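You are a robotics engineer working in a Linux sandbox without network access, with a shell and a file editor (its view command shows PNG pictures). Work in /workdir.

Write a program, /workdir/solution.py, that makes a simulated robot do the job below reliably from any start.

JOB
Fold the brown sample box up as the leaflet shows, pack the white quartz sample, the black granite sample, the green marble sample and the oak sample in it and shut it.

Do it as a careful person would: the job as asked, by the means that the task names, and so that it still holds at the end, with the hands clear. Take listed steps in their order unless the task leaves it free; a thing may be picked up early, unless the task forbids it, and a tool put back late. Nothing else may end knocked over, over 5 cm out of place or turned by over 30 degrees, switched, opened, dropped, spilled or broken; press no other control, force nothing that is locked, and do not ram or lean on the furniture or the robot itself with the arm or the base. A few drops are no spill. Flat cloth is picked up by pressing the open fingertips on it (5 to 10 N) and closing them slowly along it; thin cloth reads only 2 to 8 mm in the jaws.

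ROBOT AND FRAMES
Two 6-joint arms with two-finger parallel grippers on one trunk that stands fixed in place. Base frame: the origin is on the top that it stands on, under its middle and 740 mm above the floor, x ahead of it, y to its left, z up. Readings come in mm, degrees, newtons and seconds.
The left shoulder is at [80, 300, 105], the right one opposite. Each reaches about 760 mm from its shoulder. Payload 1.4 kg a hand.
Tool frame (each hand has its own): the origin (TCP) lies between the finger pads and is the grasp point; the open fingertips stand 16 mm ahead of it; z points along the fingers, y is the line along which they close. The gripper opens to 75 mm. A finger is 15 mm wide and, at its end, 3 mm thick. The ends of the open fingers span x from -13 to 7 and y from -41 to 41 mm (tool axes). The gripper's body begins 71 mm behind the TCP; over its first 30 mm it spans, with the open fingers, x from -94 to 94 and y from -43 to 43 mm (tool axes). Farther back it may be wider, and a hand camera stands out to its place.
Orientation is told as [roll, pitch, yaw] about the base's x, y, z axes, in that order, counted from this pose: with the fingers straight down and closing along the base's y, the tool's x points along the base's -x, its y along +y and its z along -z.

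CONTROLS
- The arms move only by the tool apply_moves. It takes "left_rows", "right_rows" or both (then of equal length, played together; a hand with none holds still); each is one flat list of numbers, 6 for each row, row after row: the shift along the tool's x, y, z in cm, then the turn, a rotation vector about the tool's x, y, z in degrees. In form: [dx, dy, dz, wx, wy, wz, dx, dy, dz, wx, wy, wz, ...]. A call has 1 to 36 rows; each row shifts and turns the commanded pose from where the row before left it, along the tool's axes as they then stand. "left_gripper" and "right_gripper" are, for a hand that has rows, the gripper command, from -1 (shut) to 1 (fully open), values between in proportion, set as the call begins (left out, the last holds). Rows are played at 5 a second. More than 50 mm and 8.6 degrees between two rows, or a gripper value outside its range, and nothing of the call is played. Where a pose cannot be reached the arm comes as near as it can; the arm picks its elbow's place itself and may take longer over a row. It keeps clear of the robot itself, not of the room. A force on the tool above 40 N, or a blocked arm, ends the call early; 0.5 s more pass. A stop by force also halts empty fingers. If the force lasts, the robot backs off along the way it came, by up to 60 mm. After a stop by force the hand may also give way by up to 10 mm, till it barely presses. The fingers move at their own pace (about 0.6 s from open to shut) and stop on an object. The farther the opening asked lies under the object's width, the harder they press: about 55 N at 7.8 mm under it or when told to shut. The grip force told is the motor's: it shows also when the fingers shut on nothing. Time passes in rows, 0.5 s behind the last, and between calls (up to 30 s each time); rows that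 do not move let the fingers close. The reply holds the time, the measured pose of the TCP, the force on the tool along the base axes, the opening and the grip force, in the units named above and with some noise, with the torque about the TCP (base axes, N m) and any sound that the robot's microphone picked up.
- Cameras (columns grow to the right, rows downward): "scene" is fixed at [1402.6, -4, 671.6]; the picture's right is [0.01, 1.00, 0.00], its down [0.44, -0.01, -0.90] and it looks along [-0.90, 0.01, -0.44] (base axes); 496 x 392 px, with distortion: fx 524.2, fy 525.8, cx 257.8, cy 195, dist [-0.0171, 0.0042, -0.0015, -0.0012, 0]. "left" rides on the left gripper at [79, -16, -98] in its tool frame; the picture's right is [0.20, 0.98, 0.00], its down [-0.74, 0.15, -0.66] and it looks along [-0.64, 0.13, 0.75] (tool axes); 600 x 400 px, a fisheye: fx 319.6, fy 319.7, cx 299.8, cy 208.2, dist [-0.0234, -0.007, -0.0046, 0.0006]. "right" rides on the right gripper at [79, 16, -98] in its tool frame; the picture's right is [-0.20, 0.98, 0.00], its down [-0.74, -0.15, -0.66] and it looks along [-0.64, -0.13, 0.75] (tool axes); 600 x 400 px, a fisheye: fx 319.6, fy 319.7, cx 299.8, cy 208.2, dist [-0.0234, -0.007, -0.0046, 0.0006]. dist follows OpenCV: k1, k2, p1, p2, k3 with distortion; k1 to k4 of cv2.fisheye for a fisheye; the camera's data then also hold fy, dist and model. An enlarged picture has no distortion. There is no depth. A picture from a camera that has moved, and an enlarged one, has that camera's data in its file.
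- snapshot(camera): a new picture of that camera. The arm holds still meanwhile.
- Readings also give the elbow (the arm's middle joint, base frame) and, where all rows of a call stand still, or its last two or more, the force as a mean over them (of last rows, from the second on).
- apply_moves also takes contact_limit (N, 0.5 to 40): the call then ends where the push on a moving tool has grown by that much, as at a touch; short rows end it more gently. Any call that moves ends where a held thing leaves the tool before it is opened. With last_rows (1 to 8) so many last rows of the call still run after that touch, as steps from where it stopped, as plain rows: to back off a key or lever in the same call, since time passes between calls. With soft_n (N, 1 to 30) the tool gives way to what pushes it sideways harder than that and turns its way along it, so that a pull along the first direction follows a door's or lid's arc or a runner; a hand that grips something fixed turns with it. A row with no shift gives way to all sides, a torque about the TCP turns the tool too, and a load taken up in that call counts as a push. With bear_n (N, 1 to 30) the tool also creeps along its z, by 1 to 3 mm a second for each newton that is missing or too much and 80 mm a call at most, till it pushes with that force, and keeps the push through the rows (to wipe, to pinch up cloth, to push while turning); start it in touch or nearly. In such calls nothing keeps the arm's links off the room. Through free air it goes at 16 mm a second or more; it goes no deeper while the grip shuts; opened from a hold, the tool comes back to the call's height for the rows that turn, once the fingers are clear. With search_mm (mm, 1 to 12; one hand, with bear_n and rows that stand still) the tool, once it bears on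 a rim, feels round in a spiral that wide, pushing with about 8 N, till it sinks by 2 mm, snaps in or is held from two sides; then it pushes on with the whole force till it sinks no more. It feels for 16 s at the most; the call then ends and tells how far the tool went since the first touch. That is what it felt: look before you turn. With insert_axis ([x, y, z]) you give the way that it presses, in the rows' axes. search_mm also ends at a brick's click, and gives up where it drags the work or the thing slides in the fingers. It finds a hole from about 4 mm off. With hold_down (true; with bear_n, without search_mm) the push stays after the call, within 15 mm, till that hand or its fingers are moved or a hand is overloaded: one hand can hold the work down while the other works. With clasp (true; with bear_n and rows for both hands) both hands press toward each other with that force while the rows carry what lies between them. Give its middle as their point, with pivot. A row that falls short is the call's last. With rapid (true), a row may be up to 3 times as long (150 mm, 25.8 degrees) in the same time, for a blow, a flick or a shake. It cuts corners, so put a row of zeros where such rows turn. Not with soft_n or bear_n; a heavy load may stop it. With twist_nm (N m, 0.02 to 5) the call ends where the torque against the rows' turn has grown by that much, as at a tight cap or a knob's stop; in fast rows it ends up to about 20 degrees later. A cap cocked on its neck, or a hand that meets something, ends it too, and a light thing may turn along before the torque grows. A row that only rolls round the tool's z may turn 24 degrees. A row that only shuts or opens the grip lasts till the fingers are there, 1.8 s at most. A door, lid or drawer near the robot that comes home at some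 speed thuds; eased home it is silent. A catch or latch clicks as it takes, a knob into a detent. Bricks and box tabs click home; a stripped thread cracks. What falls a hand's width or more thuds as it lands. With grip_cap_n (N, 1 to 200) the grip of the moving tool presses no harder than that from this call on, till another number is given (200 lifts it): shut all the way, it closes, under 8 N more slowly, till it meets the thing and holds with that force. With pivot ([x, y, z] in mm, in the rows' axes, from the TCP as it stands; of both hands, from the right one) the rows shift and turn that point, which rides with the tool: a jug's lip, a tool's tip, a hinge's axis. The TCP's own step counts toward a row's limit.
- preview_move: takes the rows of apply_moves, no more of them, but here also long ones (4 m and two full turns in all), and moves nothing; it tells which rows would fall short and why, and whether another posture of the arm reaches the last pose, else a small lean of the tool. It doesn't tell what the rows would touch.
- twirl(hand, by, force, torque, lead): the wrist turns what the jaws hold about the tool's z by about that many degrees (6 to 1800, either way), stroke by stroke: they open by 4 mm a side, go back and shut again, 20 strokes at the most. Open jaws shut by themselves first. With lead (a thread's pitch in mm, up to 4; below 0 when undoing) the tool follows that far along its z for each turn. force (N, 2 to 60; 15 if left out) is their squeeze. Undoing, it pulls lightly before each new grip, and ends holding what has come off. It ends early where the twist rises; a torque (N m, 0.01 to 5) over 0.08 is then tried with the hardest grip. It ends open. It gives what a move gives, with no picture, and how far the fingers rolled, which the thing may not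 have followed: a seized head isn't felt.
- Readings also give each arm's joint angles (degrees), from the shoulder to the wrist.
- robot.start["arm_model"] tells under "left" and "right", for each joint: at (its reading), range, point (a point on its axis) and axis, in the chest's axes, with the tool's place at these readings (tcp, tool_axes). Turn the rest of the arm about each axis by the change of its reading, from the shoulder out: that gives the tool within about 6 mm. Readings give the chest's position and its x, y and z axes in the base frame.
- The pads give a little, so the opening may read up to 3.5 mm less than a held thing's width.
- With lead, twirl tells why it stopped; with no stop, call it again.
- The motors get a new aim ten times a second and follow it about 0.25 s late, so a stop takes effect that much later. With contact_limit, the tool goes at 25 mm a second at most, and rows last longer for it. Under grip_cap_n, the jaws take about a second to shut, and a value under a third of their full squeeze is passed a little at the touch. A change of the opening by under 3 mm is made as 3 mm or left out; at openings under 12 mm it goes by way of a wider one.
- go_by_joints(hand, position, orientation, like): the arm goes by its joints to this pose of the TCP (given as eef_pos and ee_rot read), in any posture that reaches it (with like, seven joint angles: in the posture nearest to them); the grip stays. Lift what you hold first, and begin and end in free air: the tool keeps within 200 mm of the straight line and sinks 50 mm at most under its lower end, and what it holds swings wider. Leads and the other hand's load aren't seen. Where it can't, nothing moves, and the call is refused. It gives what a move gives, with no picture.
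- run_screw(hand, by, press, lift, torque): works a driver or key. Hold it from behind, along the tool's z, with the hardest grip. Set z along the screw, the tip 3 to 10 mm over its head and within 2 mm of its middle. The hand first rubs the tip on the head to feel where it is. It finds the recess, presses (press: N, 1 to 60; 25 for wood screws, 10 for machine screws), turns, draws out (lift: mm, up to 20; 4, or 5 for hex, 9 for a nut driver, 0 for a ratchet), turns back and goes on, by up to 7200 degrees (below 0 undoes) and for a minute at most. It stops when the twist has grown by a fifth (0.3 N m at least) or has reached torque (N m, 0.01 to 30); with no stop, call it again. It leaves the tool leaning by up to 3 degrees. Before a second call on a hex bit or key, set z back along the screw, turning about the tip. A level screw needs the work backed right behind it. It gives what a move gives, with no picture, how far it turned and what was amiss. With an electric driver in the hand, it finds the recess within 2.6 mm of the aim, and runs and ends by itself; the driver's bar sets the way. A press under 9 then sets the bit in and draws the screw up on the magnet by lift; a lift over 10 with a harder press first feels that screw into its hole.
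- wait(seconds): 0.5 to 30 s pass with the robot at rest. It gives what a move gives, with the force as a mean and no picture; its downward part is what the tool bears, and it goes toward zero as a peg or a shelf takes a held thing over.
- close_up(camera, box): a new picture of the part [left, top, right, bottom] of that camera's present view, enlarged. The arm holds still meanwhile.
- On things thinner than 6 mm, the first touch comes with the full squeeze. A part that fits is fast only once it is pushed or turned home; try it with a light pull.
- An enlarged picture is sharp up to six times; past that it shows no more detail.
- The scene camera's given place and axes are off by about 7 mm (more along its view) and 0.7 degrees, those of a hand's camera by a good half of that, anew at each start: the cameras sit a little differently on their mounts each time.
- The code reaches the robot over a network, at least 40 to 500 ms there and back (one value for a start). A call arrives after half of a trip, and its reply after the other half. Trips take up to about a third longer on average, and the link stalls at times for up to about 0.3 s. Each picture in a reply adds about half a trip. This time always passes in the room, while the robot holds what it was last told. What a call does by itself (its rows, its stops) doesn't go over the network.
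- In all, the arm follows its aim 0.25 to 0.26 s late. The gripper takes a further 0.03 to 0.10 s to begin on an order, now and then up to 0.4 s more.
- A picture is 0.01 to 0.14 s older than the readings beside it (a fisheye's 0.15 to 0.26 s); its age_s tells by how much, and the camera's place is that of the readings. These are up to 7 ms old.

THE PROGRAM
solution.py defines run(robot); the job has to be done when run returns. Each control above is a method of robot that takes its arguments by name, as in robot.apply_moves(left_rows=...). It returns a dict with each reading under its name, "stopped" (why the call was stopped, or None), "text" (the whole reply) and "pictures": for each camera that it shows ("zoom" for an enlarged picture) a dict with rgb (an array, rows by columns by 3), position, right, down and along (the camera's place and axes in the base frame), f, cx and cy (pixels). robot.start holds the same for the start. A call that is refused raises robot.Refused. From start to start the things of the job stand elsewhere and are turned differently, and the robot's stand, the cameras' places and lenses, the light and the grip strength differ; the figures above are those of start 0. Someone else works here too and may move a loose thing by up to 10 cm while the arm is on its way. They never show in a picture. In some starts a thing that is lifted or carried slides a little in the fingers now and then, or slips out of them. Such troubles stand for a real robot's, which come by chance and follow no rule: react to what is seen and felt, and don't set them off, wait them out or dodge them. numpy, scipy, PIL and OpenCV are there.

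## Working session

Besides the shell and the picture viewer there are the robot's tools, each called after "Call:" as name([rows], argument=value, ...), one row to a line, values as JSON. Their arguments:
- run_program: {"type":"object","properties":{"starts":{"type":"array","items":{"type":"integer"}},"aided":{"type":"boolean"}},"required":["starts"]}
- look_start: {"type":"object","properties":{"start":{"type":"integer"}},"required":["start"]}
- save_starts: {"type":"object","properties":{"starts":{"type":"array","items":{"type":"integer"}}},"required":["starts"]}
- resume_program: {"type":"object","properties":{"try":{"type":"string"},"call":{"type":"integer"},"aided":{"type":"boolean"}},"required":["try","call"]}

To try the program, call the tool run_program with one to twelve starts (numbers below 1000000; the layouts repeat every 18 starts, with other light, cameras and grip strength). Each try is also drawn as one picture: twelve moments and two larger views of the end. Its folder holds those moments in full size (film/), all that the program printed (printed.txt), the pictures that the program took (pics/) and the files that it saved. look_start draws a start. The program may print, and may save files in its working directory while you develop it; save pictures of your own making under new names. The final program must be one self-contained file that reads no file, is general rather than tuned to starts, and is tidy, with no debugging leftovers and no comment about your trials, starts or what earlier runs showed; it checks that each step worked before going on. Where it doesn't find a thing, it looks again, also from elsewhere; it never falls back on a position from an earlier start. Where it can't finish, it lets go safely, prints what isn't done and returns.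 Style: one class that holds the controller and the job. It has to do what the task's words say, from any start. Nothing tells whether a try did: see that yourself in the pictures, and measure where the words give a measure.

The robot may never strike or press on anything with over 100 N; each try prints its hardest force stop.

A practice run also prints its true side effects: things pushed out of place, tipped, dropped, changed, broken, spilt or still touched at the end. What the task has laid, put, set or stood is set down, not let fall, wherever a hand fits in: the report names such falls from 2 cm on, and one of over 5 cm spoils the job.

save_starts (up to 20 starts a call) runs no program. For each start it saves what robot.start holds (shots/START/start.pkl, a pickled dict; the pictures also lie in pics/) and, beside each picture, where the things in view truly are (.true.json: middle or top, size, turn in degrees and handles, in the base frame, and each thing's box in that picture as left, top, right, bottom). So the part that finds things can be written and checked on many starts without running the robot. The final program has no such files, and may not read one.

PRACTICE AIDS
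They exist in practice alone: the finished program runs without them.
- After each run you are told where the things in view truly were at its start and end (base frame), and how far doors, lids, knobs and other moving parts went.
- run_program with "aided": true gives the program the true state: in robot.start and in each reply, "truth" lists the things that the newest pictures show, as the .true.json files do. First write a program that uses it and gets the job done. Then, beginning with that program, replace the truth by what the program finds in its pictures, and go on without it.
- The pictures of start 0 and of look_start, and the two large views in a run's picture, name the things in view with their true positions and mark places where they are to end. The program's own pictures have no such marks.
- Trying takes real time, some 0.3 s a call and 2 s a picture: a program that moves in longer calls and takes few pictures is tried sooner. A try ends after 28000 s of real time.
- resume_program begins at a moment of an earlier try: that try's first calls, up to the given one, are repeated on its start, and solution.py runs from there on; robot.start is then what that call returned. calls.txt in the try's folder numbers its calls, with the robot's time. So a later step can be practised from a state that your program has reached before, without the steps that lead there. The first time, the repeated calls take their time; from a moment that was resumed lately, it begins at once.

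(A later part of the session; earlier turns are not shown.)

```bash
cd /workdir; cat src/h_job.py; cat dev/z.py; cat dev/e49.py
```

```text
    # -------------------------------------------------------------------------------- the steps

    def front_steps(self, angles):
        """Like the other lists of steps, this gives them in groups. Within a group their order is free."""
        flips, on_floor = either_hand((1, -1)), partial(presses, [(0, 25)], 15)
        beside = {sign: partial(presses, [(-25 * sign, 0)], 15) for sign in NAME}
        yield [Step(f'fold the {name} side up', partial(self.fold_side, sign), flips, beside[sign], {f'{name} side': (78, 69)})
               for sign, name in NAME.items() if max(angles[f'{name} {which} ear'] for which in END.values()) < 25]
        yield [Step(f'fold the {name} {which} ear in', partial(self.fold_ear, sign, end), either_hand(),
                    partial(presses, [(-35 * sign, -20 * end)], 12), {f'{name} {which} ear': (88, 72) if end < 0 else (93, 84)})
               for (sign, name), (end, which) in product(NAME.items(), END.items())]
        if angles['front wall'] < 22:
            yield [Step('crease the wall top', self.crease_top, flips, on_floor, {'wall top': (62, 35)})]
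            yield [Step('fold the front wall up', self.raise_front, flips, partial(presses, [(0, 5)], 15),
                        {'front wall': (45, 22), 'wall top': (50, 0), 'left side': (79, 0), 'right side': (79, 0)})]
        yield [Step(words, partial(self.nudge_side, sign), flips, beside[sign], {f'{name} side': (79, 75)}) for sign, name in NAME.items()
               if self.tries[words := f'set the {name} side upright'] <= self.tries['lock the front wall']]
        yield [Step('lock the front wall', self.lock_front, flips, on_floor, {name: (angle, 999) for name, angle in LOCKED.items()})]

    def lid_steps(self, angles):
        on_floor = partial(presses, [(0, -40), (0, -5)], 12)
        wings = [Step(f'bend the {name} wing', partial(self.roll_wing, sign), either_hand((0, 15, 30)), on_floor,
                      {f'{name} lid wing': (70, 55), 'back wall': (38, 0)}) for sign, name in NAME.items()]
        flap = Step('bend the flap', self.roll_flap, either_hand((1, -1), (0, 20)), on_floor, {'lid flap': (58, 40), 'back wall': (22, -9)})
        if not all(is_done(step, angles) for step in wings + [flap]):
            yield [Step('fold the back wall up', self.raise_back, either_hand((1, -1), (20, 35, 50)), None, {'back wall': (38, 25)})]
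        yield wings
        yield [flap]
        yield [Step(f'set the {name} wing', partial(self.press_wing, sign), either_hand((0, 90, 180, 270), (0, 15, 25)),
                    lambda angles, sign=sign: presses([(-40 * sign, 112)], 12, {**angles, 'back wall': 0, 'lid': 0}),
                    {f'{name} lid wing': (98, 88), 'back wall': (15, -9)}) for sign, name in NAME.items()]

    def grip_on(self, name, hand, lean):
        """The best grip on a sample with this hand, for putting it down at this lean, and the room that it has."""
        x, y, yaw = self.samples[name]
        turns = list(product((0, 12), yaw + np.arange(0, 360, 90)))
        grips = [Aim(np.array([x, y, TRAY_FLOOR + GRIP_HEIGHT]), tool(turn, lean + more, turn + 180), 62.) for more, turn in turns]
        rooms = self.room_of(hand, stacked([stacked([raised(grip, 40), raised(grip, 70)]) for grip in grips]), ZERO)[0]
        reach, middles, _ = bulk(hand, stacked(grips))
        others = np.array([(*place[:2], TRAY_FLOOR) for other, place in self.sample_places().items() if other != name] + [999 * UP])
        gaps = np.minimum(gap_between(middles, RADII, others, np.full(len(others), 26)), clear_of_box(self.in_box(stacked(grips)), self.angles))
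        rooms = np.min([rooms, 3 * reach, gap_to_robot(middles), 2 * gaps + 5], 0)
        best = np.argmax(rooms.clip(max=ENOUGH) + rooms / 10 - np.array(turns)[:, 0] / 2)
        return rooms[best], grips[best]

    def packing_steps(self, angles):
        for name in [name for name in SLOTS if name not in self.packed]:
            styles = {}
            for hand, lean in product(HANDS, PICK_LEANS):
                if self.grip_on(name, hand, lean)[0] > LEAST:
                    for heading in (0, 90, 180, 270):
                        if clear_of_box(Aim(np.array([*SLOTS[name], CARD + GRIP_HEIGHT]), tool(heading, lean, heading + 180), 54.), angles) > 1:
                            styles.setdefault(hand, []).append((heading, lean))
            if not styles:
                raise RuntimeError(f'no hand reaches the {name} sample')
            yield [Step(f'pack the {name} sample', partial(self.put_in, SLOTS[name]), styles, None, {}, name)]

    def shutting_steps(self, angles):
        on_front = presses([(0, 3.5 - HALF)], 8, {**angles, 'back wall': 90, 'lid': 48}, WALL + 2)
        yield [Step('fold the lid up', self.fold_lid, either_hand((0, 180)), lambda _: on_front, {'back wall': (42, 25), 'lid': (18, 8)})]
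        styles = [(heading, to, 90 + to) for heading in range(0, 360, 45) for to in (-60, -90, -120)]
        ajar = {**angles, 'back wall': 90, 'lid': 70, 'lid flap': 100}
        step = Step('shut the lid', self.shut_lid, {'left': styles}, lid_lifts, {'back wall': (90, 80), 'lid': (88, 80), 'lid flap': (90, None)})
        gaps = clear_of_box(self.rehearse(step, ajar).aims['left'], ajar)[:, 3]
        yield [step._replace(styles=dict.fromkeys(HANDS, [style for style, gap in zip(styles, gaps) if gap > 0]))]
        yield [Step('press the lid home', self.press_lid, either_hand((1, -1)), None, {'lid': (90, 88)})]

    def groups_left(self):
        """The groups of steps still to do, each with the angles that those before it will leave."""
        angles = self.angles
        for groups in [self.front_steps] * (not self.locked) + [self.lid_steps, self.packing_steps, self.shutting_steps]:
            for group in groups(angles):
                if group := [step for step in group if step.sample or not is_done(step, angles)]:
                    yield group, angles
                    angles = reduce(after, group, angles)

    def plans_left(self):
        return [self.rehearse(step, reduce(after, group[:index], angles)) for group, angles in self.groups_left() for index, step in enumerate(group)]

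    # -------------------------------------------------------------------------------- the job

    def get_ready(self):
        """Draws the hands in, and finds the box, the samples and what else is on the table."""
        self.lenses = {camera: self.shot_of(camera, picture) for camera, picture in self.reading['pictures'].items()}
        for hand in HANDS:
            self.resync(hand)
        self.move({hand: [drawn_in(hand, SIDE[hand] * azimuth_of(self.aim[hand].tip - FOOT[hand]))] for hand in HANDS})
        shots = [self.lenses[hand] for hand in HANDS] + self.survey()
        self.map_table(shots)
        self.find_box(shots)
        self.map_table(shots + self.find_samples(list(SLOTS), self.tray_middle()))

    def make_room(self, group):
        """Slides the box to where the hands can do one of these steps, unless they can where it is. Gives that step's plan."""
        plans, goal = [self.rehearse(step, self.angles) for step in group], None
        for _ in range(8):
            rooms = [self.room_for(plan, self.place) for plan in plans]
            room, plan = max(rooms), plans[np.argmax(rooms)]
            if room >= FAIR and (goal is None or not self.handles()):
                return plan
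            if goal is None:
                chains = [self.plans_left()] if self.handles() else [[plan] for plan in plans]
                goal = max(map(self.find_place, chains), key=lambda found: found[1])[0]
                if room >= LEAST and (goal is None or max(self.room_for(plan, goal) for plan in plans) < room + 3):
                    return plan
                if goal is None:
                    raise RuntimeError('there is no room for it')
            if room >= LEAST and apart(goal, self.place) < 20:
                return plan
            self.carry_out(self.move_toward(goal))
            self.inspect([])
        raise RuntimeError('the box does not get to its place')

    def box_has_stayed(self, *cameras):
        place = self.place
        self.track([self.snap(camera) for camera in cameras])
        return apart(self.place, place) < 15

    def fetch(self, name, hand, lean):
        """Picks a sample up, after a look at it from just above."""
        for _ in range(3):
            grip = self.grip_on(name, hand, lean)[1]
            self.go_to({hand: raised(grip, 70)})
            blocks = self.blocks_in(self.snap(hand), grip.tip, 24)
            if not blocks or blocks[0].merit < 5 or not looks_like(blocks[0].shares, name, self.packed):
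                self.find_samples([name for name in SLOTS if name not in self.packed], grip.tip)
                raise RuntimeError(f'the {name} sample is not where it was')
            self.samples[name] = blocks[0].place
            grip, hover = self.grip_on(name, hand, lean)[1], grip
            if length(grip.tip - hover.tip) < 10 and length(turn_of(grip.axes.T @ hover.axes)) < 20:
                break
        self.move({hand: [raised(grip, 30), raised(grip, 10), grip]}, mm=15)
        self.move({hand: [grip._replace(jaws=0.)]}, still=4)
        if not self.has_sample():
            raise RuntimeError(f'the {name} sample is not in the hand')
        self.carrying = name, grip
        self.move({hand: [raised(grip, 62)._replace(jaws=0.)]}, mm=20)

    def put_back(self):
        """After a mishap with a sample: sets it down where it came from, or finds it if it has slipped out."""
        name, grip = self.carrying
        if self.has_sample():
            self.go_to({self.worker: raised(grip, 62)._replace(jaws=0.)})
            self.set_down(self.in_box(grip))
        else:
            self.carrying = None
            self.find_samples([name], self.pose(self.worker)[0])

    def carry_out(self, plan):
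        """Does a step with the hands that have the most room for it. They look before they touch the box."""
        choice = self.choose(plan, self.place)
        if not choice.hand:
            raise RuntimeError(f'there is no room to {plan.step.words}')
        self.worker, self.level, helper = choice.hand, 0., OTHER[choice.hand]
        if plan.step.sample:
            self.fetch(plan.step.sample, self.worker, choice.style[1])
        if choice.hold:
            hold = [picked(choice.hold, index) for index in range(len(choice.hold.tip))]
            self.go_to({helper: self.in_room(hold[0])})
            if not self.box_has_stayed('scene', helper):
                raise RuntimeError('the box has been moved')
            self.move({helper: [self.in_room(aim) for aim in hold[1:]]}, mm=20)
            self.holding = self.aim[helper]
            if plan.step.holds is lid_lifts:
                self.angles = {**self.angles, 'back wall': 90, 'lid': 70}
        self.go_to({self.worker: self.in_room(picked(choice.aims, 0))})
        if not self.box_has_stayed(*['scene'] * (not self.holding), self.worker):
            raise RuntimeError('the box has been moved')
        plan.step.script(*choice.style)
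        if plan.step.sample:
            self.packed.append(plan.step.sample)
            del self.samples[plan.step.sample]
        if self.holding:
            hold, self.holding = self.holding, None
            self.move({helper: [raised(hold, 0), raised(hold, 80 - hold.tip[2])]})

    def back_off(self):
        """After a mishap: eases the hands, frees them from the card and takes them up."""
        self.holding, self.squeeze = None, FULL_GRIP
        for hand in sorted(HANDS, key=lambda hand: hand != self.worker):
            aim = Aim(*self.pose(hand), self.aim[hand].jaws if self.carrying else max(self.aim[hand].jaws, 24))
            with suppress(RuntimeError):
                if aim.tip[2] < 150:
                    self.move({hand: [aim]}, still=2)
                    self.move({hand: [raised(drawn_back(aim, 25), 10), raised(drawn_back(aim, 40), max(20, 65 - aim.tip[2]))]}, mm=15)
            self.resync(hand)
        if self.carrying:
            self.put_back()

    def attempt(self, group):
        """Does one step of a group and measures what has come of it."""
        step, creases = group[0], []
        try:
            plan = self.make_room(group)
            step = plan.step
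            creases = [name for name, (_, least) in step.result.items() if least is not None]
            self.carry_out(plan)
            self.angles = after(self.angles, step)
        except RuntimeError as trouble:
            print(f'Trying to {step.words}: {trouble}.')
            self.back_off()
        self.tries[step.words] += 1
        self.inspect([name for name in creases if not (self.locked and name in LOCKED)])

    def run(self):
        words = 'find the box and the samples'
        try:
            self.get_ready()
            while group := next(self.groups_left(), [None])[0]:
                words = max((step.words for step in group), key=self.tries.__getitem__)
                if self.tries[words] >= MOST_TRIES:
                    raise RuntimeError('it has not worked in several tries')
                self.attempt(group)
        except (RuntimeError, self.robot.Refused) as trouble:
            print(f'Not done: could not {words} or go on from there, since {trouble}.')
            with suppress(RuntimeError):
                self.back_off()
        with suppress(RuntimeError):
            self.go_to({})


def run(robot):
    BoxPacker(robot).run()

# ---- development only
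import pickle,zlib,base64,time,traceback,os
STATE=None; OVERRIDE=True; VERBOSE=True; STOP_AT=None; TRIES=2; MOVES=6; MOCK=False; FRESH=False; STAY=False; SET={}; STEPS=99
np.set_printoptions(precision=1,suppress=True,linewidth=220)
def AB(k): return ''.join(w[0] for w in k.split()).upper() if k not in('lid','lid flap') else k[-4:].strip()
def FM(v): return ','.join(f'{x:.0f}' for x in v)
class Z(BoxPacker):
    def __init__(s,robot):
        BoxPacker.__init__(s,robot); s.things={}; s.ncall=0; s.log=[]; s.tag='start'; s.fresh={}; s.resumed=False; s.shown={}
        if STATE:
            st=pickle.loads(zlib.decompress(base64.b64decode(STATE))); s.__dict__.update(st); s.resumed=True; s.ncall=NCALL; s.fresh={}
            s.aim={h:Aim(*a) for h,a in s.aim.items()}; s.lenses={k:Shot(*v) for k,v in s.lenses.items()}
            for k in ('to_thing','to_tall','to_void'): setattr(s,k,getattr(s,k).astype(float))
        s.truth(robot.start); s.cpu=time.process_time()
    def say(s,*a): print(f"[{s.ncall} {s.reading['time_s']:.0f}s]",*a)
    def truth(s,r):
        t=r.get('truth')
        for x in (t['things'] if isinstance(t, dict) else t or []):
            k=x['name'].replace('brown sample box', '').strip() or 'box'; s.things[k]=x; s.fresh[k]=s.ncall
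    def call(s,control,**k):
        r=BoxPacker.call(s,control,**k); s.ncall+=1; s.truth(r)
        if r.get('stopped'): s.say('STOPPED',r['stopped'])
        if 'short by' in r['text']: s.say([l for l in r['text'].split('\n') if 'short' in l])
        for l in r['text'].split('\n'):
            if l.startswith('heard'): s.say(l)
        if r.get('pictures'):
            s.log.append(dict(n=s.ncall,tag=s.tag,camera=k['camera'],reading={k:v for k,v in s.reading.items() if k not in('pictures','truth','text')},things=dict(s.things),fresh=dict(s.fresh),
                 state=s.state(),doubts=s.doubts.astype(np.float32),mount=dict(s.mount),samples=dict(s.samples),packed=list(s.packed)))
        return r
    def true_place(s):
        b=s.things.get('box'); return np.array([*b['centre'][:2],b['yaw']],float) if b else s.place
    def true_angles(s): return {k:s.things[k]['now'] if k in s.things else s.angles[k] for k in CREASES}
    def follow(s,shots):
        if MOCK: return [Fit(50,.5,200,s.state(),None) for _ in shots]
        fits=BoxPacker.follow(s,shots); s.lastfits=' '.join(f'{q.camera[0]}{f.match:.2f}/{f.shown:.0f}' for q,f in zip(shots,fits)); return fits
    def compare(s,tag,creases=CREASES):
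        if 'box' not in s.things: return s.say(tag,FM(s.place),getattr(s,'lastfits',''),*[f'{AB(k)} {s.angles[k]:.0f}' for k in creases if creases is not CREASES])
        if MOCK: return
        B,o=frame_of(s.place); e=shift_to(s.place,s.true_place()); T=s.true_angles(); bad=[k for k in CREASES if abs(T[k]-s.angles[k])>10]
        s.say(tag,'at',FM(s.true_place()),'err',FM(e),getattr(s,'lastfits',''),*[f"{AB(k)} {s.angles[k]:.0f}/{T[k]:.0f}" for k in CREASES if k in bad or creases is not CREASES and k in creases])
        if OVERRIDE and s.fresh.get('box',-9)>=s.ncall-3:
            if length(e*[1,1,2])>22: s.say('OVERRIDE place'); s.place=s.true_place(); s.doubt(PLACE,(4,4,2))
            if tag=='inspect':
                if [k for k in bad if k in creases]: s.say('OVERRIDE angles')
                s.angles={**s.angles,**{k:T[k] for k in bad}}
    def track(s,shots): BoxPacker.track(s,shots); s.compare('track')
    def measure(s,creases,shots):
        if MOCK: return True
        r=BoxPacker.measure(s,creases,shots); s.say('measure',r,len(shots),s.lastfits,*[f'{AB(k)} {s.angles[k]:.0f}' for k in creases]); return r
    def inspect(s,creases):
        s.tag='after '+s.tag.replace('after ',''); BoxPacker.inspect(s,creases); s.compare('inspect',creases)
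    def get_ready(s):
        if s.resumed and FRESH:
            s.sent={h:s.read(h) for h in HANDS}; s.aim={h:Aim(*s.pose(h),s.jaws(h)) for h in HANDS}
            for h in HANDS: s.resync(h)
            s.snap('scene'); s.place=s.true_place(); s.angles=s.true_angles(); s.doubt(PLACE,(5,5,2)); s.inspect([])
        if s.resumed: s.tries=Counter(); s.__dict__.update(SET); return
        BoxPacker.get_ready(s); s.compare('found'); s.say('mount',*s.mount.values(),'offs',*s.offset.values())
        s.say(*[f"{k} {FM(v)}"+(f" e{FM(v[:2]-s.things[k+' sample']['centre'][:2])}" if k+' sample' in s.things else '') for k,v in s.samples.items()])
    def find_place(s,plans):
        t=time.process_time(); g=BoxPacker.find_place(s,plans); s.say('goal',g[0] is not None and FM(g[0]),f'{g[1]:.0f} {time.process_time()-t:.0f}s'); return g
    def make_room(s,group):
        if not STAY: return BoxPacker.make_room(s,group)
        return max((s.rehearse(step,s.angles) for step in group),key=lambda p:s.choose(p,s.place).room)
    def carry_out(s,plan):
        c=s.choose(plan,s.place); s.tag=plan.step.words; s.moves=getattr(s,'moves',0)+1
        if s.moves>MOVES: raise SystemExit
        s.say('DO',plan.step.words,FM(plan.step.script.args[0]) if 'move' in s.tag else '',c.hand,c.style,f'room {c.room:.0f}',f'hold {FM(c.hold.tip[-1])} z{FM(100*c.hold.axes[-1][:,2])} up{FM(100*c.hold.axes[-1][2,:2])}' if c.hold else '')
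        BoxPacker.carry_out(s,plan)
    def work(s,*a,**k):
        BoxPacker.work(s,*a,**k)
        if s.rehearsal is None and VERBOSE and not MOCK: s.rep()
    def rep(s):
        B,o=frame_of(s.place); h=s.worker; T=s.true_angles() if 'box' in s.things else {}
        ch={k:v for k,v in T.items() if abs(v-s.shown.get(k,0))>2}; s.shown.update(ch); e=shift_to(s.true_place(),s.place); e[:2]=(e*[1,1,0]@B)[:2]
        s.say('  ',f"{FM((s.pose(h)[0]-o)@B)} e{FM((s.pose(h)[0]-s.aim[h].tip)@B)} F{FM(s.felt(h)@B)} op{s.jaws(h):.0f}",f"H{FM(s.felt(OTHER[h])@B)}" if s.holding else '','|',*[f'{AB(k)}={v:.0f}' for k,v in ch.items()],'| box',FM(e))
    def save(s):
        d={k:v for k,v in s.__dict__.items() if k not in('robot','reading','log','cpu','tries')}
        d['aim']={h:tuple(a) for h,a in s.aim.items()}; d['lenses']={k:tuple(v._replace(edges=None,soft=None,picture={a:b for a,b in v.picture.items() if a!='rgb'})) for k,v in s.lenses.items()}
        for k in ('to_thing','to_tall','to_void'): d[k]=d[k].round().astype(np.int16)
        d['holding']=None
        open(f'state_{s.ncall}.txt','w').write(base64.b64encode(zlib.compress(pickle.dumps(d))).decode()); pickle.dump(s.log,open('log.pkl','wb'))
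    def attempt(s,group):
        s.save(); s.say('STEP',group[0].words,len(group),f'cpu {time.process_time()-s.cpu:.0f}')
        if STOP_AT and STOP_AT in group[0].words or sum(s.tries.values())>=STEPS: raise SystemExit
        s.moves=0
        if max(s.tries[q.words] for q in group)>=TRIES: raise SystemExit
        BoxPacker.attempt(s,group)
def run(robot):
    import sys; out=sys.stdout
    if not MOCK: sys.stdout=open('log.txt','w',buffering=1)
    d=Z(robot)
    try: d.run()
    except SystemExit: pass
    except Exception: traceback.print_exc(file=__import__('sys').stdout)
    d.save(); d.say('END',f'cpu {time.process_time()-d.cpu:.0f}')
    sys.stdout=out; print('END',dict(d.tries) if len(str(d.tries))<90 else [(k,v) for k,v in d.tries.items() if v>1],d.tag)
def _play(s,poses):
    before={h:inverse(h,*s.read(h)) for h in poses}; sent={h:inverse(h,*s.sent[h]) for h in poses}
    try: BoxPacker.play(s,poses)
    except RuntimeError as t:
        m=re.search(r'row (\d+) \((\w+) hand\): the arm was blocked',str(t))
        if m and m[2] in poses:
            h,k=m[2],int(m[1]); now=inverse(h,*s.read(h)); s.say('BLOCK before',before[h],'err',sent[h]-before[h],'after',now-before[h],'force',s.reading[h+'_wrist_force'],'of',len(poses[h]))
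            for i in range(max(0,k-3),min(k+1,len(poses[h]))): s.say('  row',i+1,inverse(h,*poses[h][i])-now,round(length(poses[h][i][0]-s.read(h)[0])))
        raise
Z.play=_play
VERBOSE=False; STAY=True; STEPS=1
class Z(Z):
    def fold_side(s,sign,flip):
        if s.rehearsal is not None: return BoxPacker.fold_side(s,sign,flip)
        name=f'{NAME[sign]} side'; bias=shift_to(s.place,s.true_place()); B=frame_of(s.place)[0]; az=90-90*sign; out=sign*EX; N=7
        def aim(kind,far,high,lean,push=(0,0)):
            p=sign*HALF*EX+far*out+high*UP; F=push[0]*out+push[1]*UP
            if kind=='pad': return across(sign*HALF*EX,out,flip)(far,high,40,lean,push)
            if kind=='back': return Aim(p+3*out,tool(az+90*flip,lean,az),0.,F)
            if kind=='edge': return Aim(p+8*out,tool(az,lean,az),0.,F)
            if kind=='taper': return Aim(p+8*out,tool(az+180,lean,az),0.,F)
        for kind,l0,k in (('pad',6,1),('pad',6,.4),('back',0,1),('back',-10,.5),('back',10,.5),('edge',0,1),('edge',-6,1),('edge',4,.3),('taper',10,.5),('taper',25,.5),('pad',6,1)):
            s.level=0.; at=partial(aim,kind)
            if spare(joints_for(s.worker,s.in_room(at(WALL,5,l0)))).min()<3: s.say('skip',kind); continue
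            s.work(at(WALL+9,30,l0),still=2); s.place=s.true_place()+bias
            s.land(at(WALL+9,0,l0)); o=[f'set {s.true_angles()[name]:.1f} lvl {s.level:.1f}']
            s.work(at(WALL+9,0,l0,(0,-3)),at(WALL-1,0,l0,(-N/2,-3)),at(WALL-2,0,l0,(-N,-3)))
            try:
              for a in (4,7,10,13,16,19,22):
                c,sn=cos_sin(a); L=a*.31
                s.work(at((WALL-2)*c+1.5*sn,WALL*sn,l0-a*k,(-N*c-L*sn,L*c-N*sn)),mm=4); t=s.true_angles()[name]; o.append(f'{t:.0f}[{FM((s.felt(s.worker)@B*[sign,1,1])[::2])}]')
                if t<2.5 and a>4: break
            except RuntimeError as t: o.append(str(t))
            s.say('T',kind,l0,k,*o)
            s.work(at(WALL-4,20,l0,(-2,0)),at(WALL+9,30,l0),mm=9)
        s.work(at(30,80,0))
```

```bash
cd /workdir; cat src/e_see.py; cat dev/mk.sh dev/res.sh dev/e44.py; cat runs/095_start46/log.txt | cut -c1-260
```

```text
    # -------------------------------------------------------------------------------- seeing

    def state(self):
        return np.r_[(*self.offset.values(), self.place, [self.angles[name] for name in CREASES], np.zeros(6))]

    def camera(self, shot, state=None):
        """The true place and axes of the camera that took a picture."""
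        state = self.state() if state is None else state
        errors, jolt = state[ERRORS[shot.camera]], state[JOLT]
        if shot.camera == 'scene':
            return shot.eye + errors[:3], turn_by(errors[3:]) @ shot.axes
        tip, axes = forward(shot.camera, shot.joints + errors)
        axes = turn_by(jolt[3:]) @ axes
        return tip + jolt[:3] + axes @ (shot.eye + self.mount[shot.camera]), axes @ shot.axes

    def spots(self, shot, points, state=None):
        eye, axes = self.camera(shot, state)
        return pixels(shot.picture, (points - eye) @ axes)

    def shot_of(self, camera, picture):
        tip, axes = self.read(camera) if camera in HANDS else (ZERO, np.eye(3))
        edges = edge_maps(picture['rgb'])
        shot = Shot(camera, picture, inverse(camera, tip, axes) if camera in HANDS else None, (picture['position'] - tip) @ axes,
                    axes.T @ np.stack([picture[key] for key in ('right', 'down', 'along')], 1),
                    edges, softened(edges, 2, 41).astype(np.float16), np.zeros(edges.shape[2:], np.uint8))
        shot.clear[4:-4, 4:-4] = 1
        if camera in HANDS:
            cv2.circle(shot.clear, (round(picture['cx']), round(picture['cy'])), 400, 0, 160)
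            shot.clear[335:] = 0
            for side in (1, -1):
                corners = (FINGER + self.jaws(camera) / 2 * EY) * [1, side, 1]
                cv2.fillConvexPoly(shot.clear, cv2.convexHull(pixels(picture, (corners - shot.eye) @ shot.axes).astype(np.int32)), 0)
        eye, axes = self.camera(shot)
        parts = [(height * UP, POLE_FOOT_RADIUS if height < POLE_FOOT_HEIGHT else POLE_RADIUS + height / 30) for height in range(10, 700, 20)]
        for hand in HANDS:
            parts += list(zip(balls(hand, self.joints(hand), self.jaws(hand)), RADII))[:FIRST_FOREARM if hand == camera else None]
        for middle, radius in parts:
            ray = (middle - eye) @ axes
            if ray[2] > .3 * length(ray):
                cv2.circle(shot.clear, pixels(picture, ray).astype(int).tolist(), int(picture['f'] * (radius + 5) / length(ray)), 0, -1)
        return shot

    def snap(self, camera, points=None):
        """A new picture. That of the scene camera is enlarged on these points, or on the box."""
        if camera in HANDS:
            return self.shot_of(camera, self.call('snapshot', camera=camera)['pictures'][camera])
        spots = self.spots(self.lenses[camera], self.in_room(Aim(card_points(self.angles)[1], np.eye(3))).tip if points is None else points)
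        size = self.lenses[camera].clear.shape[::-1]
        box = np.r_[(spots.min(0) - 12).clip(0, np.subtract(size, 40)), (spots.max(0) + 12).clip(40, size)]
        return self.shot_of(camera, self.call('close_up', camera=camera, box=box.tolist())['pictures']['zoom'])

    def sighting(self, shot, state):
        """The card's lines as a picture should show them, and how much each point counts."""
        axes, origin = frame_of(state[PLACE])
        lines, seen = box_lines(dict(zip(CREASES, state[ANGLES])), (self.camera(shot, state)[0] - origin) @ axes)
        spots, ahead = self.spots(shot, np.stack([lines.points, lines.points + lines.ways]) @ axes.T + origin, state)
        return Lines(spots, ahead - spots, lines.dark), seen * shot.clear[cells_of(shot.clear, spots)] * length(ahead - spots).clip(max=1)

    def slopes(self, shot, state):
        """How the pixels of the card's lines move with each tracked number: [point, 2, number]."""
        def spots(state):
            axes, origin = frame_of(state[PLACE])
            return self.spots(shot, box_lines(dict(zip(CREASES, state[ANGLES])), None)[0].points @ axes.T + origin, state)

        return np.stack([spots(state + .01 * unit) for unit in np.eye(len(state))], -1) / .01 - spots(state)[..., None] / .01

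    def snapped(self, shot, state, slopes, reaches):
        """Draws the card's lines onto the edges nearby. Gives the state, how well it matches and what the picture tells."""
        start, prior = self.state(), np.linalg.inv(self.doubts)
        for reach in reaches:
            lines, weights = self.sighting(shot, state)
            used, offs = weights > 0, np.arange(-reach, reach + .1, .5)
            normals = (lines.ways[:, ::-1] * [-1, 1] / (length(lines.ways)[:, None] + 1e-9))[used]
            probes = lines.points[used, None] + normals[:, None] * offs[:, None]
            layers = (lines.dark * len(DIRECTIONS) + direction_across(lines.ways))[used, None] + 0 * offs
            found = ndimage.map_coordinates(shot.edges.reshape(-1, *shot.clear.shape), [layers, probes[..., 1], probes[..., 0]], float, 1)
            found *= shot.clear[cells_of(shot.clear, probes)] / 255
            best = (found * np.exp(-(offs / reach) ** 2 / 2.9)).argmax(1)
            strength = found[np.arange(len(best)), best] * (abs(offs[best]) < reach) * weights[used]
            rows, step = dot(np.swapaxes(slopes[used], 1, 2), normals[:, None]), 0 * state
            for _ in range(4):
                trust = strength / (1 + ((offs[best] - rows @ step) / max(1, reach / 4)) ** 2) ** 1.5 / 4
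                told = rows.T * trust @ rows
                step = np.linalg.solve(told + prior, rows.T @ (trust * offs[best]) + prior @ (start - state))
            state = state + step
        matched = strength @ np.exp(-(offs[best] - rows @ step) ** 2 / 2)
        return Fit(matched - (state - start) @ prior @ (state - start) / 2, matched / (weights.sum() + 10), weights.sum(), state, told + prior)

    def aligned(self, shot):
        """The best fit of the box to a picture, sought among all states that the present doubts allow."""
        state = self.state()
        slopes, (lines, weights) = self.slopes(shot, state), self.sighting(shot, state)
        used = weights > 0
        guesses = np.random.default_rng(0).multivariate_normal(0 * state, 1.2 * self.doubts, 4000, method='cholesky')
        cells = cells_of(shot.clear, lines.points[used] + np.moveaxis(slopes[used] @ guesses.T, -1, 0))
        scores = shot.soft[(1 * lines.dark[used], direction_across(lines.ways[used]), *cells)] * shot.clear[cells] @ weights[used]
        starts = [state, *(state + guesses[np.argsort(-scores)[:6]])]
        state = max((self.snapped(shot, start, slopes, (9, 6, 4)) for start in starts), key=lambda fit: fit.score).state
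        return self.snapped(shot, state, self.slopes(shot, state), (4, 3, 3))

    def take_in(self, fit):
        self.offset = {camera: fit.state[part] for camera, part in ERRORS.items()}
        self.place, self.angles = fit.state[PLACE], dict(zip(CREASES, fit.state[ANGLES]))
        self.doubts[:-6, :-6] = np.linalg.inv(fit.certainty)[:-6, :-6]

    def outline_scores(self, shot, lines, middle, count, cell, yaws):
        """How well level lines match a picture [yaw, x, y], with their frame at each cell of a square around `middle`."""
        rim = int(length(lines.points[:, :2]).max() / cell) + 1
        grid = square_grid(middle, count + rim, cell)
        edges = np.array([[cv2.dilate(part, np.ones((3, 3))) for part in kind] for kind in shot.edges])
        scores, heights = np.zeros((len(yaws), 2 * count + 1, 2 * count + 1), np.float32), np.round(lines.points[:, 2] / 8)
        for height in np.unique(heights):
            level = Lines(*(field[heights == height] for field in lines))
            spots, along_x, along_y = self.spots(shot, grid + level.points[:, 2].mean() * UP + np.array([ZERO, EX, EY])[:, None, None])
            ways = np.array([c * (along_x - spots) + s * (along_y - spots) for c, s in zip(*cos_sin(DIRECTIONS))])
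            cells = cells_of(shot.clear, spots)
            maps = softened(edges[(slice(None), direction_across(ways), *cells)], 1, int(105 / cell)) * shot.clear[cells] * length(ways).clip(max=1).astype(np.float32)
            for score, yaw in zip(scores, yaws):
                corners = np.round(level.points @ turn_by(yaw * UP).T / cell).astype(int) + rim
                directions = np.round((azimuth_of(level.ways) + yaw) / 15).astype(int) % len(DIRECTIONS)
                for (x, y, _), direction, dark in zip(corners, directions, level.dark):
                    score += maps[int(dark), direction, x:x + 2 * count + 1, y:y + 2 * count + 1]
        return scores

    def blocks_in(self, shot, middle, reach):
        """The blocks of a sample's size that a picture shows near a point, the clearest first."""
        yaws, count, tones = np.arange(0, 90, 3.), int(reach / 2), tints(shot.picture)
        grid, scores = square_grid(middle, count, 2), self.outline_scores(shot, sample_lines(), middle, count, 2, yaws)
        cells = cells_of(shot.clear, self.spots(shot, CELLS[self.tray]))
        tray, colours = tones[(slice(None), *cells)][:, shot.clear[cells] > 0], sample_colours(*tones)
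        if tray.shape[1] > 30:
            colours &= length(np.moveaxis(tones, 0, -1) - np.median(tray, 1)) > .25
        cells = cells_of(shot.clear, self.spots(shot, square_grid(middle, count + 9, 2) + (TRAY_FLOOR + SAMPLE_HEIGHT) * UP))
        *shares, shown = ndimage.uniform_filter(1. * np.array([*colours * shot.clear, shot.clear])[(slice(None), *cells)], (1, 19, 19))[:, 9:-9, 9:-9]
        shares = shares / shown.clip(.5)
        merits = scores.max(0) * shares.sum(0).clip(0, .7) ** .5
        return [Block(merits[cell], np.array([*grid[cell][:2], yaws[scores[(slice(None), *cell)].argmax()]]), shares[(slice(None), *cell)])
                for cell in peaks_of(merits, grid, 6, lambda a, b: length(a - b) / SAMPLE) if merits[cell] > 3.5]

    def map_table(self, shots):
        """Maps what stands on the table and where it ends. What no picture shows is kept off as a low thing."""
        views = []
        for camera in ERRORS:
            own = [(shot, tints(shot.picture), cells_of(shot.clear, self.spots(shot, CELLS))) for shot in shots if shot.camera == camera]
            bright, yellow, red = np.hstack([tones[(slice(None), *cells)][:, shot.clear[cells] > 0] for shot, tones, cells in own])
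            lit = np.percentile(bright + yellow, 90)
            pale = .45 * np.median(yellow[woody(bright + yellow - lit, yellow, red)])
            for shot, (bright, yellow, red), cells in own:
                labels = ndimage.label(woody(bright + yellow - lit, yellow, red) & (yellow > pale) & (shot.clear > 0))[0]
                wood = (np.bincount(labels.ravel()) > labels.size / 30)[labels] & (labels > 0)
                far = np.where(shot.clear[cells], length(CELLS - self.camera(shot)[0]) if camera in HANDS else 740, 999)
                views.append([far] + [field[cells] for field in (bright + yellow - lit, yellow, red, wood)])
        far, warmth, yellow, red, wood = np.swapaxes(views, 0, 1)
        shown, patch = far < 750, np.ones((3, 3))
        other = ndimage.binary_dilation(ndimage.binary_opening(shown & (wood == 0), patch[None]), patch[None])
        table = ndimage.binary_opening((shown & ~other).any(0), patch)
        table |= (length(CELLS[..., None, :2] - MOUNTS[:, :2]) < MOUNTS[:, 2] + 25).any(-1)
        blue = np.take_along_axis(shown & (yellow < .12) & (warmth < -.45), far.argmin(0)[None], 0)[0]
        self.tray = largest_patch(ndimage.binary_opening(blue & largest_patch(table), patch[:2, :2]))
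        beside_tray = distances_to(self.tray) < 30
        dark = shown.any(0) & ~(shown & ((warmth > -.42) | (red > .45))).any(0)
        void = ndimage.binary_dilation(ndimage.binary_opening(dark & ~beside_tray, patch, 3), patch, 2) & ~table & ~self.tray
        tall = ndimage.binary_closing(ndimage.binary_opening(shown.any(0) & ~table & ~void & ~beside_tray, patch, 2), patch, 3)
        labels, count = ndimage.label(tall)
        tall &= ndimage.mean(largest_patch(table), labels, range(count + 1))[labels] > .2
        self.to_void, self.to_tall = distances_to(void), distances_to(tall)
        self.to_thing = distances_to(ndimage.binary_opening(~table & ~void, patch) | self.tray | tall)

    # -------------------------------------------------------------------------------- looking

    def doubt(self, part, by):
        index = np.arange(len(self.doubts))[part]
        self.doubts[index, index] += np.square(by)

    def worth(self, shot, creases):
        """How much a picture tells of the box's place, and of the angles of these creases."""
        state, bent_state = self.state(), self.state()
        bent_state[ANGLES] += 4 * np.isin(CREASES, creases)
        lines, weights = self.sighting(shot, state)
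        (x, y), (along_x, along_y) = (self.sighting(shot, bent_state)[0].points - lines.points).T, lines.ways.T
        return np.sqrt(weights.sum()) + 2 * np.sqrt(weights @ abs(x * along_y - y * along_x).clip(max=3))

    def view(self, target, creases=None, hands=HANDS, shunned=()):
        """Takes a picture of a point (of the box, if creases are given), from elsewhere than the shunned ones."""
        options = []
        for hand in hands:
            aims = viewpoints(hand, target, (215, 265) if creases is not None else (250, 300, 350))
            joints = joints_for(hand, aims)
            middles = balls(hand, joints, 75.)
            rooms = np.min([3 * spare(joints), self.gap_to_all(middles),
                            gap_between_arms(middles, bulk(OTHER[hand], REST[OTHER[hand]])[1]), np.full(len(joints), 30)], 0)
            for index in np.flatnonzero(rooms > ENOUGH):
                shot = self.lenses[hand]._replace(joints=joints[index] - self.offset[hand])
                eye = self.camera(shot)[0]
                merit = (eye - target)[2] / 8 if creases is None else self.worth(shot, creases)
                merit += min([length(eye - self.camera(old)[0]) for old in shunned] + [160]) / 8 + rooms[index] / 3
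                options.append((merit - length(joints[index] - self.joints(hand)) / 50, hand, picked(aims, index)))
        if not options:
            raise RuntimeError('no camera gets a view')
        _, hand, aim = max(options, key=lambda option: option[0])
        self.go_to({hand: aim})
        return self.snap(hand)

    def view_box(self, creases=(), **options):
        wanted = np.isin(list(PANELS), creases)[OWNERS]
        points = box_lines(self.angles, None)[0].points
        target = .7 * points[wanted].mean(0) + .3 * points.mean(0) if wanted.any() else points.mean(0) / 2
        return self.view(self.in_room(Aim(target, np.eye(3))).tip, creases, **options)

    def follow(self, shots):
        """Corrects what is tracked by the pictures that match it, and gives their fits."""
        fits = []
        for shot in shots:
            self.doubt(ERRORS[shot.camera], .1 * (shot.camera in HANDS))
            fits.append(self.aligned(shot))
            if fits[-1].match > MATCH:
                self.take_in(fits[-1])
        return fits

    def locate_box(self, shots, middle, reach):
        """The likeliest places of the box around a point."""
        yaws, count = np.arange(-180, 180, 3.), int(reach / 5)
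        lines, seen = box_lines(self.angles, 999 * UP)
        lines, scores = Lines(*(field[seen & (abs(lines.ways[:, 2]) < .15)] for field in lines)), 0
        for shot in shots:
            bright, yellow, red = tints(shot.picture)
            wood = cv2.morphologyEx(np.uint8(woody(bright + yellow - 5.7, yellow, red)), cv2.MORPH_CLOSE, np.ones((9, 9)))
            found = self.outline_scores(shot._replace(clear=shot.clear * cv2.erode(wood, np.ones((9, 9)))), lines, middle, count, 5, yaws)
            scores = scores + ndimage.maximum_filter(found, (3, 9, 9), mode='wrap').clip(0) ** 2 + found / 10
        places = square_grid(middle, count, 5) + yaws[:, None, None, None] * UP
        return [places[index] for index in peaks_of(scores, places, 4, lambda a, b: apart(a, b) / 60)]

    def settle_on(self, guesses, shots):
        """Takes the guess at the box's place that fits the pictures best, and tells whether it fits them well."""
        offset, angles, doubts, outcomes = self.offset, self.angles, self.doubts, []
        for guess in guesses:
            self.offset, self.place, self.angles, self.doubts = offset, guess, angles, doubts.copy()
            self.doubt(PLACE, FIRST_DOUBTS[PLACE])
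            fits = [fit for fit in self.follow(shots) if fit.match > MATCH]
            outcomes.append((sum(fit.score for fit in fits), len(fits), self.offset, self.place, self.angles, self.doubts))
        _, count, self.offset, self.place, self.angles, self.doubts = max(outcomes, key=lambda outcome: outcome[0])
        if count <= len(shots) / 2:
            self.offset, self.angles, self.doubts = offset, angles, doubts
        return count > len(shots) / 2

    def survey(self):
        """Pictures of the table all round, from the hands held high and from the scene camera."""
        shots = []
        for swings in ((0, 0), (-45, 15), (-85, 25), (25, -85), (15, -45)):
            self.go_to({hand: drawn_in(hand, swing) for hand, swing in zip(HANDS, swings)})
            shots += [self.snap(hand) for hand, swing in zip(HANDS, swings) if swing <= 0]
        self.go_to({})
        return shots + [self.snap('scene', np.array([(0, 300, 0), (0, -480, 0), (300, -480, 0), (560, -100, 0), (560, 200, 0)]))]

    def find_box(self, shots):
        """Finds the box from these pictures and from nearer ones, which it adds to them."""
        for turn in range(3):
            guesses, views = self.locate_box(shots[-12:], (250, 0), 400), []
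            self.place = guesses[turn]
            for hand in ('left', 'left', 'right', 'right'):
                with suppress(RuntimeError):
                    views.append(self.view_box(hands=[hand], shunned=views))
            shots += views
            for hand in HANDS:
                error = mount_error([shot for shot in shots if shot.camera == hand], self.robot.start[f'{hand}_opening'])
                self.mount[hand] = self.mount[hand] if error is None else error
            if self.settle_on(guesses, views + [self.snap('scene')]):
                return
        raise RuntimeError('the box is not to be seen')

    def measure(self, creases, shots):
        """Finds the angles of these creases, each by trying them all. Tells whether the pictures leave no doubt."""
        jolts, sure = [fit.state[JOLT] for fit in self.follow(shots)], True
        for name in creases:
            angles, scores = np.arange(-9, 140, 3.), []
            for self.angles[name] in angles:
                scores.append(0.)
                for shot, jolt in zip(shots, jolts):
                    lines, weights = self.sighting(shot, np.r_[self.state()[:-6], jolt])
                    scores[-1] += shot.soft[(1 * lines.dark, direction_across(lines.ways), *cells_of(shot.clear, lines.points))] @ weights
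            self.angles[name] = angles[np.argmax(scores)]
            sure &= max(scores) > np.max(scores, where=abs(angles - self.angles[name]) > 15, initial=-99) + 2
            self.doubt(ANGLES.start + CREASES.index(name), 3)
        return sure

    def track(self, shots):
        """Follows the box in these pictures. Where they do not show it as they should, it is sought around its place."""
        known = self.offset, self.place, self.angles, self.doubts.copy()
        if any(fit.shown > 40 and fit.match < GOOD_MATCH[shot.camera] for shot, fit in zip(shots, self.follow(shots))):
            guesses = [known[1], self.place]
            self.offset, self.place, self.angles, self.doubts = known
            wide = self.snap('scene', self.place * [1, 1, 0] + 380 * toward(np.arange(0, 360, 45)))
            self.settle_on(guesses + self.locate_box(shots + [wide], self.place, 130), shots + [wide])

    def inspect(self, creases):
        """Measures where the box is and how these creases stand."""
        self.doubt(PLACE, (3, 3, 2))
        self.doubt([ANGLES.start + CREASES.index(name) for name in creases], 6)
        self.angles, shots = dict(self.angles), []
        for turn in range(3):
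            shots.append(self.view_box(creases, shunned=shots[1:]))
            if not turn:
                shots.insert(0, self.snap('scene'))
                self.track(shots)
            if self.measure(creases, shots):
                break

    def find_samples(self, names, middle):
        """Finds these samples near a point, looking from more and more sides till each has shown its own colour."""
        taken = [place for name, place in self.sample_places().items() if name not in names]
        blocks, shots, middle = [], [], middle * [1, 1, 0]
        for turn in range(7):
            target = middle + 20 * UP + (turn > 3) * 110 * toward(120 * turn)
            with suppress(RuntimeError):
                shots.append(self.view(target, shunned=shots))
                blocks += [block for block in self.blocks_in(shots[-1], target, 170)
                           if all(length((block.place - place)[:2]) > 25 for place in taken)]
            found = merged(blocks)
            if turn and len(found) >= len(names):
                merits = np.array([block.merit * block.shares.clip(0, .5) for block in found]).T[[list(SLOTS).index(name) for name in names]]
                rows, columns = optimize.linear_sum_assignment(np.log(merits + .1), True)
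                if merits[rows, columns].min() > 3:
                    self.samples.update({name: found[column].place for name, column in zip(names, columns)})
                    return shots
        raise RuntimeError('a sample is not to be seen')

    def sample_places(self):
        return {**self.samples, **{name: self.in_room(Aim(np.array([*SLOTS[name], 0]), np.eye(3))).tip for name in self.packed}}

    def tray_middle(self):
        if not self.tray.any():
            raise RuntimeError('the tray is not to be seen')
        return CELLS[self.tray].mean(0)
#!/bin/bash
cd /workdir/dev; cat ../src/[a-x]_*.py "$@" > ../solution.py; python3 -m py_compile ../solution.py
#!/bin/bash
# res.sh RUNGLOB STATECALL[:CALL] files...
cd /workdir/dev; run=$(ls -d ../runs/$1* | tail -1); n=${2%%:*}; c=${2##*:}; shift; shift
cat ../src/[a-x]_*.py z.py "$@" > ../solution.py; echo "NCALL=$c" >> ../solution.py; echo "STATE='$(cat $run/state_$n.txt)'" >> ../solution.py; python3 -m py_compile ../solution.py; basename $run
TRIES=3; MOVES=9
[29 79s] STEP fold the left side up 2 cpu 0
[29 79s] DO fold the left side up  right (1,) room 11 hold 25,0,2 z-44,44,-79 up-0,62
[32 84s] track at 245,-124,178 err -3,-6,-0 s0.56/315 l0.38/164
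[35 94s] track at 245,-125,178 err -3,-5,-0 r0.34/116
[42 104s] T pad 6 1 set 0.0 lvl 2.2 3[-7,2] 7[-7,2] 9[-7,3] 0[-2,2]
[49 113s] T pad 6 0.4 set 0.0 lvl 2.7 3[-6,1] 7[-7,2] 0[-1,1]
[59 125s] T back 0 1 set 0.5 lvl 0.3 2[-7,1] 6[-7,1] 8[-7,2] 11[-7,3] 14[-8,3] 0[-2,1]
[68 137s] T back -10 0.5 set 0.0 lvl 0.7 2[-7,1] 6[-7,1] 9[-7,2] 12[-7,2] 0[-2,2]
[76 147s] T back 10 0.5 set 0.0 lvl 0.7 2[-6,1] 6[-6,1] 8[-7,2] 0[-2,2]
[87 163s] T edge 0 1 set 0.2 lvl 0.5 3[-7,1] 7[-7,1] 9[-7,1] 12[-7,2] 15[-8,2] 18[-8,2] 23[-8,1]
[98 176s] T edge -6 1 set 5.3 lvl 1.2 10[-7,-0] 13[-7,-0] 16[-7,0] 19[-7,1] 22[-7,1] 25[-7,1] 28[-7,1]
[109 190s] T edge 4 0.3 set 9.6 lvl 0.7 15[-7,-0] 19[-7,-0] 23[-7,-0] 26[-7,0] 29[-7,1] 35[-7,0] 43[-8,-1]
[110 192s] skip taper
[110 192s] skip taper
[120 206s] T pad 6 1 set 11.3 lvl 4.7 25[-6,-1] 30[-6,-1] 34[-5,-1] 36[-5,-0] 40[-5,-1] 44[-5,-1] 48[-5,-1]
[126 218s] track at 246,-125,178 err -3,-6,-0 s0.48/325 r0.32/249 LS 82/22
[126 218s] measure True 2 s0.48/325 r0.32/247 LS 21
[126 218s] inspect at 246,-125,178 err -3,-6,-0 s0.48/325 r0.32/247 LS 21/22
[126 218s] STEP fold the left side up 2 cpu 7
[126 218s] END cpu 7
```

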